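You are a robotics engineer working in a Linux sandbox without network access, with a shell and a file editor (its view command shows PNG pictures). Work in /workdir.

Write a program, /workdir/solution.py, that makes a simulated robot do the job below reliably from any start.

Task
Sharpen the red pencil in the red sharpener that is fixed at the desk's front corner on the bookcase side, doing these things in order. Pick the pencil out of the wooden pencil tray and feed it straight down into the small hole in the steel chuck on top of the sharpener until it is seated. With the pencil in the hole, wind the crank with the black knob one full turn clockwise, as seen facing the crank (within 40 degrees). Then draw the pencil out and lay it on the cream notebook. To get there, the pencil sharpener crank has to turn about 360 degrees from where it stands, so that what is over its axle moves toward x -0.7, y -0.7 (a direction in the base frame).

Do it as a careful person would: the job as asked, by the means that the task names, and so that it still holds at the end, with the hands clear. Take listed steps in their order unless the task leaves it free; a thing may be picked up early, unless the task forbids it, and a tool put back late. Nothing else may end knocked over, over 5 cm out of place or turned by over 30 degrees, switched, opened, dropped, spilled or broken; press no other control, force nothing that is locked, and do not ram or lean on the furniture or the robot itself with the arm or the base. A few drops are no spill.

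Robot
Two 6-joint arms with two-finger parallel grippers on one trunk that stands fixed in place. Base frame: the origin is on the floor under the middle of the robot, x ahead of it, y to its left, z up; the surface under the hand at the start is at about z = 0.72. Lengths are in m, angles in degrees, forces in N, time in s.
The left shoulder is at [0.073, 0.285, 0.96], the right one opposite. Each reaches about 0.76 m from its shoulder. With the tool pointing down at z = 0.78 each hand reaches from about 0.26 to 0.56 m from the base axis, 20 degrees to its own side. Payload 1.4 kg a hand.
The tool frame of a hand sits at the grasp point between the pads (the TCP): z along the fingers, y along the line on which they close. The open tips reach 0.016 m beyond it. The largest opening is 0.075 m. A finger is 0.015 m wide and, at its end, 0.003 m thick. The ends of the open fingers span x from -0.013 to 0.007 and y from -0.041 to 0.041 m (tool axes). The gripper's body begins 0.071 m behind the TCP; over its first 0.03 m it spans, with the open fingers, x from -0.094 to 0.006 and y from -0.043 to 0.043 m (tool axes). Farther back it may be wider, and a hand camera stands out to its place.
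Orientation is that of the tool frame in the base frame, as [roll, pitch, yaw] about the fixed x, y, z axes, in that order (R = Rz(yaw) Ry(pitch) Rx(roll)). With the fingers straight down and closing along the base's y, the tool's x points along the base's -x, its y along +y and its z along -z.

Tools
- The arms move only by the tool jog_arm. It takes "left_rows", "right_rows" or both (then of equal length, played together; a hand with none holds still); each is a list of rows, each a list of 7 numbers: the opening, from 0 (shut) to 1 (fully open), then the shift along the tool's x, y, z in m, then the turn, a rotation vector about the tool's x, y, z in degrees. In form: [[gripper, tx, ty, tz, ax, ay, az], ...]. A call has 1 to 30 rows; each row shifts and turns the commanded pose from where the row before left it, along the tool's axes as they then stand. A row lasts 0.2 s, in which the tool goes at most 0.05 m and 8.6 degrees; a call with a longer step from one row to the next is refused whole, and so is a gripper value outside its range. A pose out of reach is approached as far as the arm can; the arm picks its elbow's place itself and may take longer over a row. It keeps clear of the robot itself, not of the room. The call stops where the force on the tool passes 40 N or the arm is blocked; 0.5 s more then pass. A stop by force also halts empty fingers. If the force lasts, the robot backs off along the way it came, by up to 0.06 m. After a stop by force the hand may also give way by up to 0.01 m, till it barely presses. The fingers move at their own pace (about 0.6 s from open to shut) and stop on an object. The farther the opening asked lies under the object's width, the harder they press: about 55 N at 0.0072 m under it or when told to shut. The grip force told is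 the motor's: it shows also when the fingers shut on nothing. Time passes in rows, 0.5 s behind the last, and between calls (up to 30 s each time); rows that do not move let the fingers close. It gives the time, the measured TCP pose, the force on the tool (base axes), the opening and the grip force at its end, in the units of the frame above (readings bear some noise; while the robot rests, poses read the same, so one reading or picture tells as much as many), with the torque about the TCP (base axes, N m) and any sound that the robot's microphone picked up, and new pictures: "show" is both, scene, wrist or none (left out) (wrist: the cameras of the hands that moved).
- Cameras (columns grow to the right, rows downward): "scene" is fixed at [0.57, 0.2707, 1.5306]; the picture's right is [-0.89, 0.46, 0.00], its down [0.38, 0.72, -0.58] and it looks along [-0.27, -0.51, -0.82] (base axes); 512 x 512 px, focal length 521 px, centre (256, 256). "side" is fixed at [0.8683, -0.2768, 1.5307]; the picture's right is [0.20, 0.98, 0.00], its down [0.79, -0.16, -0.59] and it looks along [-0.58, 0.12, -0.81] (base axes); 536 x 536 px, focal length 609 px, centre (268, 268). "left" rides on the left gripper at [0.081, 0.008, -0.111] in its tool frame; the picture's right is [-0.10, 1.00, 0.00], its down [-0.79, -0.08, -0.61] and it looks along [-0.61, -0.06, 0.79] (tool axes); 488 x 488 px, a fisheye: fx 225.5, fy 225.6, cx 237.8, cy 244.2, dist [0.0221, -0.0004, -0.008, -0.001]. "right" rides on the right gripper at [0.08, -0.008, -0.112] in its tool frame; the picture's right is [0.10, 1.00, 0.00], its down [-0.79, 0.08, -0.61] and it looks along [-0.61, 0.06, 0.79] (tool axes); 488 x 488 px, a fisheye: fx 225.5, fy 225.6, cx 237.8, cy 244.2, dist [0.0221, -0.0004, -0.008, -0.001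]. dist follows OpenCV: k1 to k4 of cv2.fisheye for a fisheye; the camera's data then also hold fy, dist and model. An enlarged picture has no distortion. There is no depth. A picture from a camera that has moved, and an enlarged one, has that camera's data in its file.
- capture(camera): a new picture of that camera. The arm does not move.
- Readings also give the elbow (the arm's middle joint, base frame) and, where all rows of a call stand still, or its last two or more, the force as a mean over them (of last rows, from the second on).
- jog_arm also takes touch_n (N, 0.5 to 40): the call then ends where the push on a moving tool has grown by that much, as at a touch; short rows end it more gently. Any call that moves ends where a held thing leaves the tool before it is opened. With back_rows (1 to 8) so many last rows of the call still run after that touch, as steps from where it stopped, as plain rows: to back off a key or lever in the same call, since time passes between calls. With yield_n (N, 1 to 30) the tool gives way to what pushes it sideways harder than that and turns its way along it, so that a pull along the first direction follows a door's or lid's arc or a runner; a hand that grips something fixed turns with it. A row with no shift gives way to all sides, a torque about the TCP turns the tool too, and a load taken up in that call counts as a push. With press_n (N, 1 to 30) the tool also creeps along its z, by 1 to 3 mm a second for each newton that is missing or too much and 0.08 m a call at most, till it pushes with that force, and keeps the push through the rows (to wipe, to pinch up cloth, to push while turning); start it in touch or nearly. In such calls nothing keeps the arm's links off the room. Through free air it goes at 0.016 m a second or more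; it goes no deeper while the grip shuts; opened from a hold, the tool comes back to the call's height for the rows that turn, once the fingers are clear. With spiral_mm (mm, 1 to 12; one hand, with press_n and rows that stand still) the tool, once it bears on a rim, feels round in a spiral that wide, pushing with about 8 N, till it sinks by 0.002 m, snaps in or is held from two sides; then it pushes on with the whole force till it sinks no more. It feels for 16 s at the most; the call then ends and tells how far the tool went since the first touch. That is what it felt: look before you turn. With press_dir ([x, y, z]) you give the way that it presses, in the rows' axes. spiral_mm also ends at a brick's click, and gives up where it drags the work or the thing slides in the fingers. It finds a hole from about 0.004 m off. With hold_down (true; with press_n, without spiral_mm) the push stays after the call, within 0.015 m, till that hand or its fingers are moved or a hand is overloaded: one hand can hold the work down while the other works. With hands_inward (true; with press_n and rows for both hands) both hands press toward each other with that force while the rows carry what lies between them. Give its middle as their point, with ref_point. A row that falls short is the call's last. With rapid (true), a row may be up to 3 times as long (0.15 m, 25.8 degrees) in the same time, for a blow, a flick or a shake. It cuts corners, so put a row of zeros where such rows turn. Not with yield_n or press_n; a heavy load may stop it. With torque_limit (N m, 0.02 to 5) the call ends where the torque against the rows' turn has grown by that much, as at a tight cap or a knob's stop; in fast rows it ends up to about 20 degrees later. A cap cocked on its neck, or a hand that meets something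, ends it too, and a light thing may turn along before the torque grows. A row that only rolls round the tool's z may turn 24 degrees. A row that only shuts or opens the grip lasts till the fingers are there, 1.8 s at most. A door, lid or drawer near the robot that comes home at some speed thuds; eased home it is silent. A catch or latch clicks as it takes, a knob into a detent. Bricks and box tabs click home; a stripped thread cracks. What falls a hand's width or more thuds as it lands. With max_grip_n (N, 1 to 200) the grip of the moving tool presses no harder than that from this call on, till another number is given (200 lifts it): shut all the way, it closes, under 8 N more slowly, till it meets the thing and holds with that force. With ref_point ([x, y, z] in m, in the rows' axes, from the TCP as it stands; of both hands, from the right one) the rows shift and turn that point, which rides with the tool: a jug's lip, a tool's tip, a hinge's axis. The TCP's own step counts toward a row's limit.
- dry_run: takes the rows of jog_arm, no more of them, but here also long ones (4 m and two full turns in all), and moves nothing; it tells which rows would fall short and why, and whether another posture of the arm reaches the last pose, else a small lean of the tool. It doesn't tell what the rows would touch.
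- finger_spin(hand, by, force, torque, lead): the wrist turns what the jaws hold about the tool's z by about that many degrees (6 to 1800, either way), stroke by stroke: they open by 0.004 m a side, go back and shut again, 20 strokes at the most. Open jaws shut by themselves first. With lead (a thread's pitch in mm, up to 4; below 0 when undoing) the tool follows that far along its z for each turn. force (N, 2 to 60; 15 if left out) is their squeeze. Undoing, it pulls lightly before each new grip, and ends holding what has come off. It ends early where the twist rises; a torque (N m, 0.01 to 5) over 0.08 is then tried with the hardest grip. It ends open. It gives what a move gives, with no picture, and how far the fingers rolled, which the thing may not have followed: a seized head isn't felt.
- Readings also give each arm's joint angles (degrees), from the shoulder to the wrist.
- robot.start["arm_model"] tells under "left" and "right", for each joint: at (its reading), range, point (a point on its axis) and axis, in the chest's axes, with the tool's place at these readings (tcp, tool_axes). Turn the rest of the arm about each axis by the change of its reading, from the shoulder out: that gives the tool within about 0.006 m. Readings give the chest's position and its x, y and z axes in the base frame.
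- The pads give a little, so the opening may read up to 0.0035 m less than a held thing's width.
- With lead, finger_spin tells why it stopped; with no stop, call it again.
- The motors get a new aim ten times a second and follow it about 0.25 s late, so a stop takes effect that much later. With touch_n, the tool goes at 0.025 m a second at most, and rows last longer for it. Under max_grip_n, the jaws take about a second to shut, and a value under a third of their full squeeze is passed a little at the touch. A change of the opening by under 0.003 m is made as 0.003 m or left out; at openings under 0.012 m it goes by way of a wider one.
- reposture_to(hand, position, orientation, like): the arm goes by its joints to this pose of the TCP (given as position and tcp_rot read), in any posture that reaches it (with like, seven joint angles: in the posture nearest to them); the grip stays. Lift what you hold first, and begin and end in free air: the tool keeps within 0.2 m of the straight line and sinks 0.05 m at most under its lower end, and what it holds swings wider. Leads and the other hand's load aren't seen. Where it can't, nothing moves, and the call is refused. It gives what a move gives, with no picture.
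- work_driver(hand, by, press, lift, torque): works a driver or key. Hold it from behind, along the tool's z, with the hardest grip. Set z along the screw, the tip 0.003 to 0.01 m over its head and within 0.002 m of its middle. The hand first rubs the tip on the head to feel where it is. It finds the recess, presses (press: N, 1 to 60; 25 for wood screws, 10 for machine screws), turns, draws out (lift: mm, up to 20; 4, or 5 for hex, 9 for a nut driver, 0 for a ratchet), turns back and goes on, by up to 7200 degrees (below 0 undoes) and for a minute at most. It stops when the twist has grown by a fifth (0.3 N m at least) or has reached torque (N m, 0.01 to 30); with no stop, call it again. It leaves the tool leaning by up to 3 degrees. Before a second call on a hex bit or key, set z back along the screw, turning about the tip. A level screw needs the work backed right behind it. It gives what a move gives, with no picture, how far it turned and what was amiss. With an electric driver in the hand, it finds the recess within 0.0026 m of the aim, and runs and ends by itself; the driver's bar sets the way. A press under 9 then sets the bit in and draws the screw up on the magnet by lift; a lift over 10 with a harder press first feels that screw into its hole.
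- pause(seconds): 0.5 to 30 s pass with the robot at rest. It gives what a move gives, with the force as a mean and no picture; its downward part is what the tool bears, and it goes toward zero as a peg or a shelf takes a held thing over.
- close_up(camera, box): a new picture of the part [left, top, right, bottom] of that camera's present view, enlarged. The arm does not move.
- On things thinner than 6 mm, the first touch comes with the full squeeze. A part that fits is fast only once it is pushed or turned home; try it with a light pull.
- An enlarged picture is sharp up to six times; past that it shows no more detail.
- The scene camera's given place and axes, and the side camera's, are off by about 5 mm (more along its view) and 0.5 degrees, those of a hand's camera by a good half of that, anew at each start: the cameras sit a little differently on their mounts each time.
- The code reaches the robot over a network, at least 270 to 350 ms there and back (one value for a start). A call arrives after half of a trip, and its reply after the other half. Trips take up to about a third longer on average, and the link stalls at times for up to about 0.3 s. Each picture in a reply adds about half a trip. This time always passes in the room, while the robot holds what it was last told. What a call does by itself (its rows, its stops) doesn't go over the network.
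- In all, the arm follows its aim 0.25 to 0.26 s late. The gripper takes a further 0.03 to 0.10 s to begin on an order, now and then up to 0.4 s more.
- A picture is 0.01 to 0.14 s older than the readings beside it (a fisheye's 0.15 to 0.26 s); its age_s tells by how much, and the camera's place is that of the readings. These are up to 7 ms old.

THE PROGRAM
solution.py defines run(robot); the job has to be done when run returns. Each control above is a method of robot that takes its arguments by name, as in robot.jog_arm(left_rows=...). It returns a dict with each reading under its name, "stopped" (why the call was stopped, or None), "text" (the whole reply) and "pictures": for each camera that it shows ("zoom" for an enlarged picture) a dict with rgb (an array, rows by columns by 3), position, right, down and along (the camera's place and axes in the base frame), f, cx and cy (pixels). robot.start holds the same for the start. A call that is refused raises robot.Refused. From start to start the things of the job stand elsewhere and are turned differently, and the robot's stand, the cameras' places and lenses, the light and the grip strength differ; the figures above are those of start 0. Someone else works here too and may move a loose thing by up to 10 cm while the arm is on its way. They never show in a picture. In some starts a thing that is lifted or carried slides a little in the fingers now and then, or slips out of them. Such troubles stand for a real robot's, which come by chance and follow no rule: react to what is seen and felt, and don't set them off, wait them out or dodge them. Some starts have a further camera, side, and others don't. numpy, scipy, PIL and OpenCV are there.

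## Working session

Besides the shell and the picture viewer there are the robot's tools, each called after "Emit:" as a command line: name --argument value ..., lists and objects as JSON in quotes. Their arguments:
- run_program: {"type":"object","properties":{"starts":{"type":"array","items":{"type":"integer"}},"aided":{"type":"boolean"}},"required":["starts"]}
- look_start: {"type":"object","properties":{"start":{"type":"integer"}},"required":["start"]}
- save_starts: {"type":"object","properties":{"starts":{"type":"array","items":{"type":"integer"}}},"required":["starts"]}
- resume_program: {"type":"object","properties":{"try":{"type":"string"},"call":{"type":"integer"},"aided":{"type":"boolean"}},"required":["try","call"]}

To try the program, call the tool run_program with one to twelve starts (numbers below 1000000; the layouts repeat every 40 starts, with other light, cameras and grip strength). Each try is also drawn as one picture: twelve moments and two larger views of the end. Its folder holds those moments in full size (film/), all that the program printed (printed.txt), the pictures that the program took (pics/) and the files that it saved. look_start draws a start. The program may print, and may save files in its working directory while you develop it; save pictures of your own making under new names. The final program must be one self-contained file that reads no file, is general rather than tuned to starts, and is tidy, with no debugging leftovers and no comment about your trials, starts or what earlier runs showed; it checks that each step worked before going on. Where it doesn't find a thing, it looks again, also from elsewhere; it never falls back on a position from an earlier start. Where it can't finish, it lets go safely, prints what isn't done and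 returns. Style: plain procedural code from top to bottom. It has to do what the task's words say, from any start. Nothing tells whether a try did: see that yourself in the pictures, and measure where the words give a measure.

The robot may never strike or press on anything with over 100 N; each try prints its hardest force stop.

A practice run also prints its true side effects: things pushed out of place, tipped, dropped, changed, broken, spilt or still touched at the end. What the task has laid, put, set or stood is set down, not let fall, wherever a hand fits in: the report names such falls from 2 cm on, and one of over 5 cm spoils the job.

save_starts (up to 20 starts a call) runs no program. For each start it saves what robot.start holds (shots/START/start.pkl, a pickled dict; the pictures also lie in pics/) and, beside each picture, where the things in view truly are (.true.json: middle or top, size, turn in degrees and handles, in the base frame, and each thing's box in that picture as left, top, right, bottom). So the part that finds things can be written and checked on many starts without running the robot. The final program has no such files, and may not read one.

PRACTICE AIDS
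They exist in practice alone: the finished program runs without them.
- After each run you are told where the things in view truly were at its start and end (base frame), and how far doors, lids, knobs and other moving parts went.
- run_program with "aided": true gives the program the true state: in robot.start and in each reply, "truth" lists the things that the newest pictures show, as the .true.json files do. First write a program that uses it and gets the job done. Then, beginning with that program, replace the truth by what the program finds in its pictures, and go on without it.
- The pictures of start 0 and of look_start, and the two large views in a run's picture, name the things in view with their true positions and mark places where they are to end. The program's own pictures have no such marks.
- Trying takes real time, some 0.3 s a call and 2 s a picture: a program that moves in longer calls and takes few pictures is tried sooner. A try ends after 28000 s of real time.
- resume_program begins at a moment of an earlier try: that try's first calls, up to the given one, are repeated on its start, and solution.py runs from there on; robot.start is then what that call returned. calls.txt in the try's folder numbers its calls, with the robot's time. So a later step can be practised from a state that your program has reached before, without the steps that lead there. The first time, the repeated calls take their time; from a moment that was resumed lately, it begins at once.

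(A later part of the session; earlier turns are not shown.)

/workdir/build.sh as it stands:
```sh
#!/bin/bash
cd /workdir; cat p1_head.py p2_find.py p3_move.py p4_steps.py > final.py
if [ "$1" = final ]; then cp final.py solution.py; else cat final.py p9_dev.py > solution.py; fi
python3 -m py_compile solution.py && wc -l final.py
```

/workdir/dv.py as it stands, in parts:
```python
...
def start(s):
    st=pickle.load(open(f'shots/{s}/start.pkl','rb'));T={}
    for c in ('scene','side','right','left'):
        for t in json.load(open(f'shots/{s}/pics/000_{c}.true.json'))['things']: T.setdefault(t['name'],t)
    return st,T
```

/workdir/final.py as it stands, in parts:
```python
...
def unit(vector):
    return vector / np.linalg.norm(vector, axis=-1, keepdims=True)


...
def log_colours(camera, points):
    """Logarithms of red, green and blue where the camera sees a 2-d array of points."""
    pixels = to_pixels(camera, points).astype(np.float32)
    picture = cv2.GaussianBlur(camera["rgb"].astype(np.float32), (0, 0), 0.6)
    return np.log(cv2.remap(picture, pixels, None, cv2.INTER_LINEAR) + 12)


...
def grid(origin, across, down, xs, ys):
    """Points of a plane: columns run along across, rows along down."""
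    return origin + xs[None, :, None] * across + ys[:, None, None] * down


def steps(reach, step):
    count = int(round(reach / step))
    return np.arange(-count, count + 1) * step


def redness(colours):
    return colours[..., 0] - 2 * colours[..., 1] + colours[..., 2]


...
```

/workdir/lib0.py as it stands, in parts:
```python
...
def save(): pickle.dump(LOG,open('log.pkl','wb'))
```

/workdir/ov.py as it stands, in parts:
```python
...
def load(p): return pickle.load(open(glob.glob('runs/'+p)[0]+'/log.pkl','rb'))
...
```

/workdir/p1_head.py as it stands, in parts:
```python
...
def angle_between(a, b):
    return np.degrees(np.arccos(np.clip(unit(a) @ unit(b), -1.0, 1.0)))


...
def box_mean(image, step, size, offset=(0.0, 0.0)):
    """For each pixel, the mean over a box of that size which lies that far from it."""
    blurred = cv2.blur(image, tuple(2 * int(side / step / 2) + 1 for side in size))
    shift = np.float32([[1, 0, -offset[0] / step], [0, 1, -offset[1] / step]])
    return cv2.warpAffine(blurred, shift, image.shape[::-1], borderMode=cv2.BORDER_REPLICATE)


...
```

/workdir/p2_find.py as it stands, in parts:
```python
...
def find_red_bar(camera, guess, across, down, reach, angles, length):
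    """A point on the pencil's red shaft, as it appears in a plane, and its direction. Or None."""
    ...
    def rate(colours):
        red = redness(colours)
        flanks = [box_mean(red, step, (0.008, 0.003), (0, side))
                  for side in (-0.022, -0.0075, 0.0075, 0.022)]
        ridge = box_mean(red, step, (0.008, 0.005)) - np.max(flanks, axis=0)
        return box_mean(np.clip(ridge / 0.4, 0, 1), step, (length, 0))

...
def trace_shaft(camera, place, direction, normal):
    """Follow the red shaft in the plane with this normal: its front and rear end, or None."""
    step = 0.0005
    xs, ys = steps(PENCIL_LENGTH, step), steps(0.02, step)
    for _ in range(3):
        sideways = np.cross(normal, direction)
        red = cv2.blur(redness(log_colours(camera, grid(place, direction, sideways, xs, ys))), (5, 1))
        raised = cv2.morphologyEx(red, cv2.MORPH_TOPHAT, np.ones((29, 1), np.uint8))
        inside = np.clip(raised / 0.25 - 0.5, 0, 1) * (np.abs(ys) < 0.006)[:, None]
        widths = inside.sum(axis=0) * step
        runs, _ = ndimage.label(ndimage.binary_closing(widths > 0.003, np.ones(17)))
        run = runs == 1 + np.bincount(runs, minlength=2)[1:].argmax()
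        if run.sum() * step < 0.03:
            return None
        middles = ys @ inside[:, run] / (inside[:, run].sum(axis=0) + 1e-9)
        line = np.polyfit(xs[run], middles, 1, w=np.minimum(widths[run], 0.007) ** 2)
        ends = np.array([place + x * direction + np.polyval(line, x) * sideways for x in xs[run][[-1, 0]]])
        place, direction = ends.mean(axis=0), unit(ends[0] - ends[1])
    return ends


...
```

View /workdir/v/a.png

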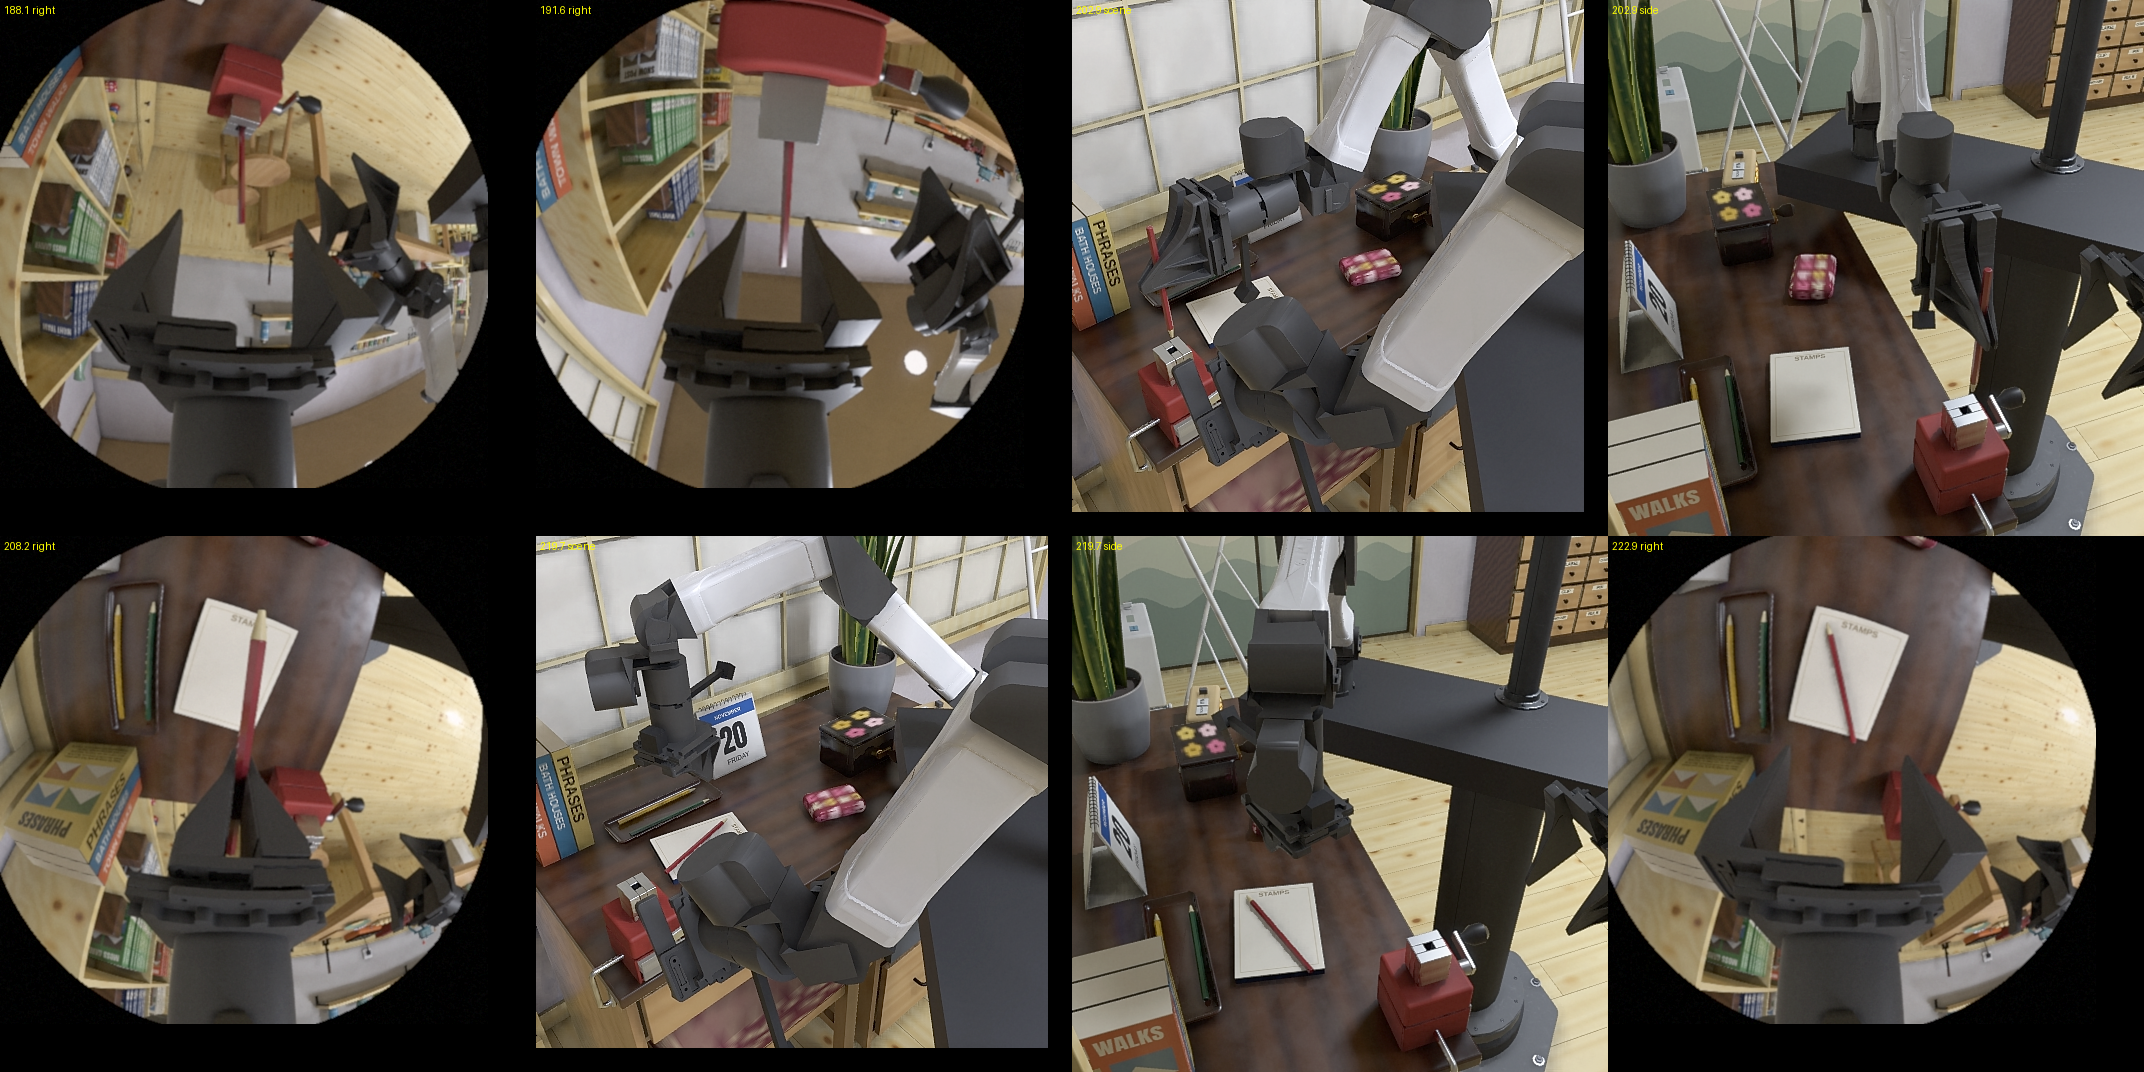

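```bash
cd /workdir && cat > t8.py <<'E'
import ov,sys,numpy as np,cv2,final as F
from PIL import Image
rows=[]
for p in sys.argv[1:]:
  for name,t,a,r,T in ov.load(p):
    if name!='trace_shaft': continue
    cam,place,d,n=a
    if r is not None and t!=26.2: d=F.unit(r[0]-r[1]); place=r[0]+d*((place-r[0])@d)
    xs,ys=F.steps(.12,.0005),F.steps(.012,.0005)
    c=F.log_colours(cam,F.grid(place,d,np.cross(n,d),xs,ys))
    out=[np.clip(np.exp(c)-12,0,255)]
    for red in (F.redness(c),F.redness(np.exp(c/2)),F.redness(np.exp(c))):
        red=cv2.blur(red,(5,3));near=(np.abs(ys)<.006)
        lev=np.median(red[near].max(axis=0)[np.abs(xs)<.025]);q=red/lev
        im=np.zeros(q.shape+(3,));im[q>.2]=(0,0,160);im[q>.3]=(0,160,0);im[q>.4]=(200,200,0);im[q>.5]=(255,128,0);im[q>.7]=(255,255,255);out.append(im)
    rows.append(np.pad(np.hstack(out),((0,3),(0,0),(0,0))))
Image.fromarray(np.vstack(rows).astype(np.uint8)).save('v/a.png');print(len(rows))
E
python3 t8.py 008_start0 008_start6
```

```text
32
```

View /workdir/v/a.png

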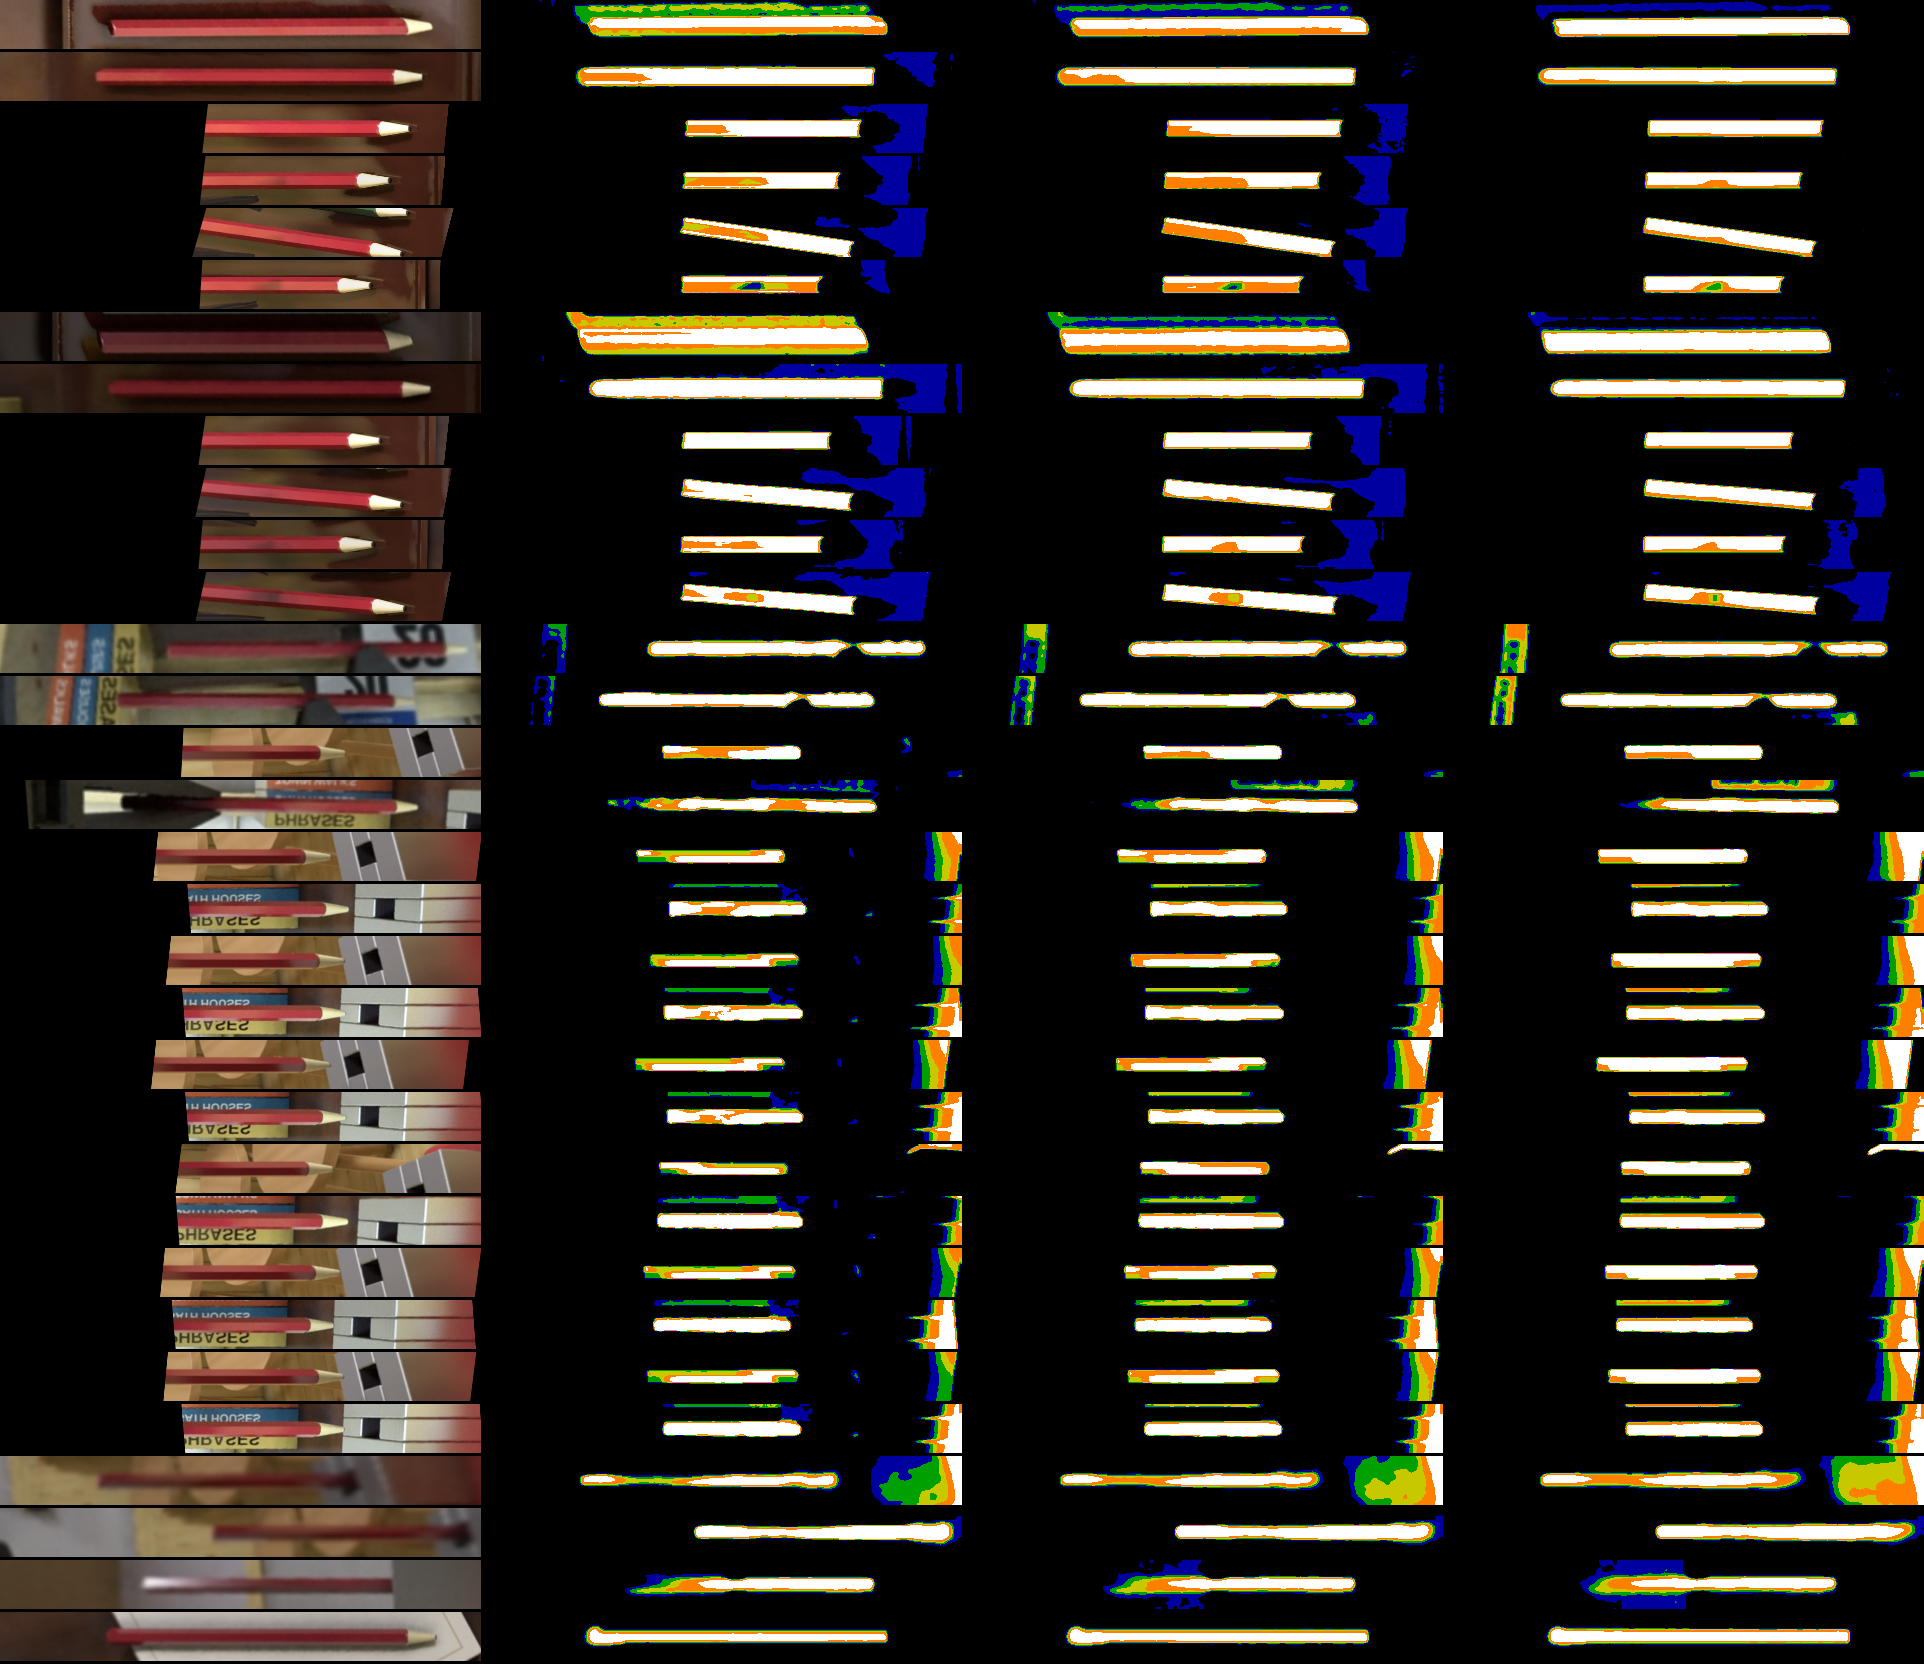

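```bash
cd /workdir && mkdir -p old && cp p1_head.py p2_find.py p3_move.py p4_steps.py old/ && python3 - <<'E'
import re
def sub(fn,a,b):
    s=open(fn).read(); assert s.count(a)==1,(fn,a,s.count(a)); open(fn,'w').write(s.replace(a,b))
sub('p2_find.py','return box_mean(np.clip(ridge / 0.4, 0, 1), step, (length, 0))','return box_mean(np.tanh(np.maximum(ridge, 0) / 0.4), step, (length, 0))')
sub('p2_find.py','''        red = cv2.blur(redness(log_colours(camera, grid(place, direction, sideways, xs, ys))), (5, 1))
        raised = cv2.morphologyEx(red, cv2.MORPH_TOPHAT, np.ones((29, 1), np.uint8))
        inside = np.clip(raised / 0.25 - 0.5, 0, 1) * (np.abs(ys) < 0.006)[:, None]
''','''        colours = np.exp(log_colours(camera, grid(place, direction, sideways, xs, ys)))
        red = cv2.blur(np.maximum(redness(colours), 0), (5, 1))
        raised = cv2.morphologyEx(red, cv2.MORPH_TOPHAT, np.ones((29, 1), np.uint8))
        raised[np.abs(ys) > 0.006] = 0
        level = max(np.median(raised.max(axis=0)[np.abs(xs) < 0.025]), 10)
        inside = np.clip(5 * raised / level - 1.5, 0, 1)
''')
E
./build.sh && cat > t9.py <<'E'
import ov,sys,numpy as np,final as F
np.set_printoptions(precision=1,suppress=True,linewidth=170)
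for p in sys.argv[1:]:
  L=ov.load(p)
  for i,(name,t,a,r,T) in enumerate(L):
    if name!='find_red_bar' or r is None: continue
    b=F.find_red_bar(*a)
    nx=L[i+1]
    if nx[0]!='trace_shaft': continue
    e=b and F.trace_shaft(nx[2][0],*b,nx[2][3]);o=nx[3]
    if e is None or o is None: print(t,a[0]['name'],'None',e is None,o is None);continue
    print(t,a[0]['name'],'bar vs trace %.1f'%F.angle_between(b[1],e[0]-e[1]),'len %.1f'%(1000*np.linalg.norm(e[0]-e[1])),'vs old',(e-o).ravel()*1000,'ALONG %.1f'%F.angle_between(e[0]-e[1],F.ALONG))
E
python3 t9.py 008_start0 008_start6; python3 - <<'E'
import pickle
st=pickle.load(open('/workdir/shots/0/start.pkl','rb'));print(st['arm_model']['right']['range'],st['arm_model']['left']['range'])
E
```

```text
854 final.py
1.6 scene bar vs trace 0.1 len 147.0 vs old [ 0.7 -0.4  0.  -3.6 -5.9  0. ] ALONG 0.1
7.1 right bar vs trace 0.2 len 147.0 vs old [ 0.2  0.5  0.  -0.9 -0.5  0. ] ALONG 0.2
13.3 right bar vs trace 0.0 len 86.0 vs old [ 4.5  4.7  0.  -0.5 -0.3  0. ] ALONG 0.2
20.8 right bar vs trace 0.2 len 77.0 vs old [ 0.6  0.7  0.  -0.4 -0.4  0. ] ALONG 0.1
26.2 right bar vs trace 1.8 len 85.0 vs old [15.6  7.   0.  -1.8  1.5  0. ] ALONG 0.2
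32.6 right bar vs trace 0.7 len 68.0 vs old [ 1.3  1.1  0.  -0.6 -0.6  0. ] ALONG 0.1
1.6 scene bar vs trace 0.9 len 143.5 vs old [ 1.7 -2.   0.   2.2 -1.8  0. ] ALONG 0.9
7.2 right bar vs trace 0.1 len 146.0 vs old [ 8.1  8.2  0.  -0.8 -0.6  0. ] ALONG 0.1
12.5 right bar vs trace 0.1 len 73.0 vs old [ 0.5  0.7  0.  -0.5 -0.4  0. ] ALONG 0.1
18.1 right bar vs trace 2.0 len 83.5 vs old [15.3  7.1  0.  -2.4  1.2  0. ] ALONG 0.1
25.7 right bar vs trace 0.8 len 69.0 vs old [ 0.9  1.   0.  -0.9 -0.7  0. ] ALONG 1.4
33.1 right bar vs trace 0.4 len 85.0 vs old [13.4  4.9  0.  -2.   1.2  0. ] ALONG 1.8
46.8 left bar vs trace 0.4 len 96.0 vs old [28.6 30.4 -1.5 -0.6 -1.   0.5] ALONG 2.6
49.7 left bar vs trace 0.3 len 137.0 vs old [-0.  -0.2  0.2 -0.8 -0.8 -0.1] ALONG 2.6
64.1 right bar vs trace 0.4 len 68.0 vs old [-0.   0.   0.6 -0.1  0.1 -0.4] ALONG 91.0
64.1 left bar vs trace 1.4 len 92.5 vs old [ -0.9  -0.8   0.5   0.6   1.  -41. ] ALONG 90.3
68.9 right bar vs trace 0.2 len 74.0 vs old [-0.1  0.1  0.5  0.  -0.  -0.5] ALONG 90.0
68.9 left bar vs trace 1.1 len 68.0 vs old [-0.3 -0.2  0.5 -0.1 -0.1 -0.5] ALONG 88.9
74.9 right bar vs trace 0.3 len 74.0 vs old [-0.2  0.1  1.2  0.  -0.  -0.3] ALONG 90.1
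74.9 left bar vs trace 0.2 len 69.0 vs old [-0.3 -0.2  0.2 -0.1 -0.1 -0.3] ALONG 90.0
82.9 right bar vs trace 0.5 len 74.5 vs old [-0.2  0.1  1.   0.  -0.  -0.5] ALONG 89.9
82.9 left bar vs trace 0.7 len 67.0 vs old [-0.2 -0.2  0.4 -0.1 -0.1 -0.6] ALONG 89.8
104.1 right bar vs trace 1.5 len 64.0 vs old [-0.   0.   0.2 -0.1  0.  -0.3] ALONG 89.4
104.1 left bar vs trace 1.1 len 72.0 vs old [-0.3 -0.2  0.5 -0.2 -0.2 -0.5] ALONG 90.0
112.2 right bar vs trace 0.4 len 75.5 vs old [-0.2  0.1  1.   0.  -0.  -0.5] ALONG 90.0
112.2 left bar vs trace 0.2 len 68.0 vs old [-0.2 -0.2  0.5 -0.2 -0.2 -0.5] ALONG 90.0
119.1 right bar vs trace 1.8 len 75.0 vs old [-0.2  0.1  0.9 -0.   0.  -0.6] ALONG 90.0
119.1 left bar vs trace 0.2 len 68.0 vs old [-0.2 -0.2  0.3 -0.1 -0.1 -0.7] ALONG 89.8
136.4 right bar vs trace 1.0 len 125.0 vs old [-0.2  0.1  3.4 -0.3  0.2 -0.6] ALONG 91.2
188.1 right bar vs trace 0.2 len 122.5 vs old [-0.3  0.1  3.9 -0.3  0.2 -0.6] ALONG 91.1
191.6 right bar vs trace 0.5 len 91.5 vs old [-0.3  0.3  0.3 -0.6  0.5  3.3] ALONG 90.2
222.9 right bar vs trace 0.5 len 149.5 vs old [ 0.   0.3  0.  -0.8 -1.   0. ] ALONG 17.5
[[-148.0, 173.0], [-88.0, 118.0], [0.0, 0.0], [2.0, 175.0], [-88.0, 88.0], [2.0, 178.0], [-118.0, 118.0]] [[-148.0, 173.0], [-88.0, 118.0], [0.0, 0.0], [2.0, 175.0], [-88.0, 88.0], [2.0, 178.0], [-118.0, 118.0]]
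```

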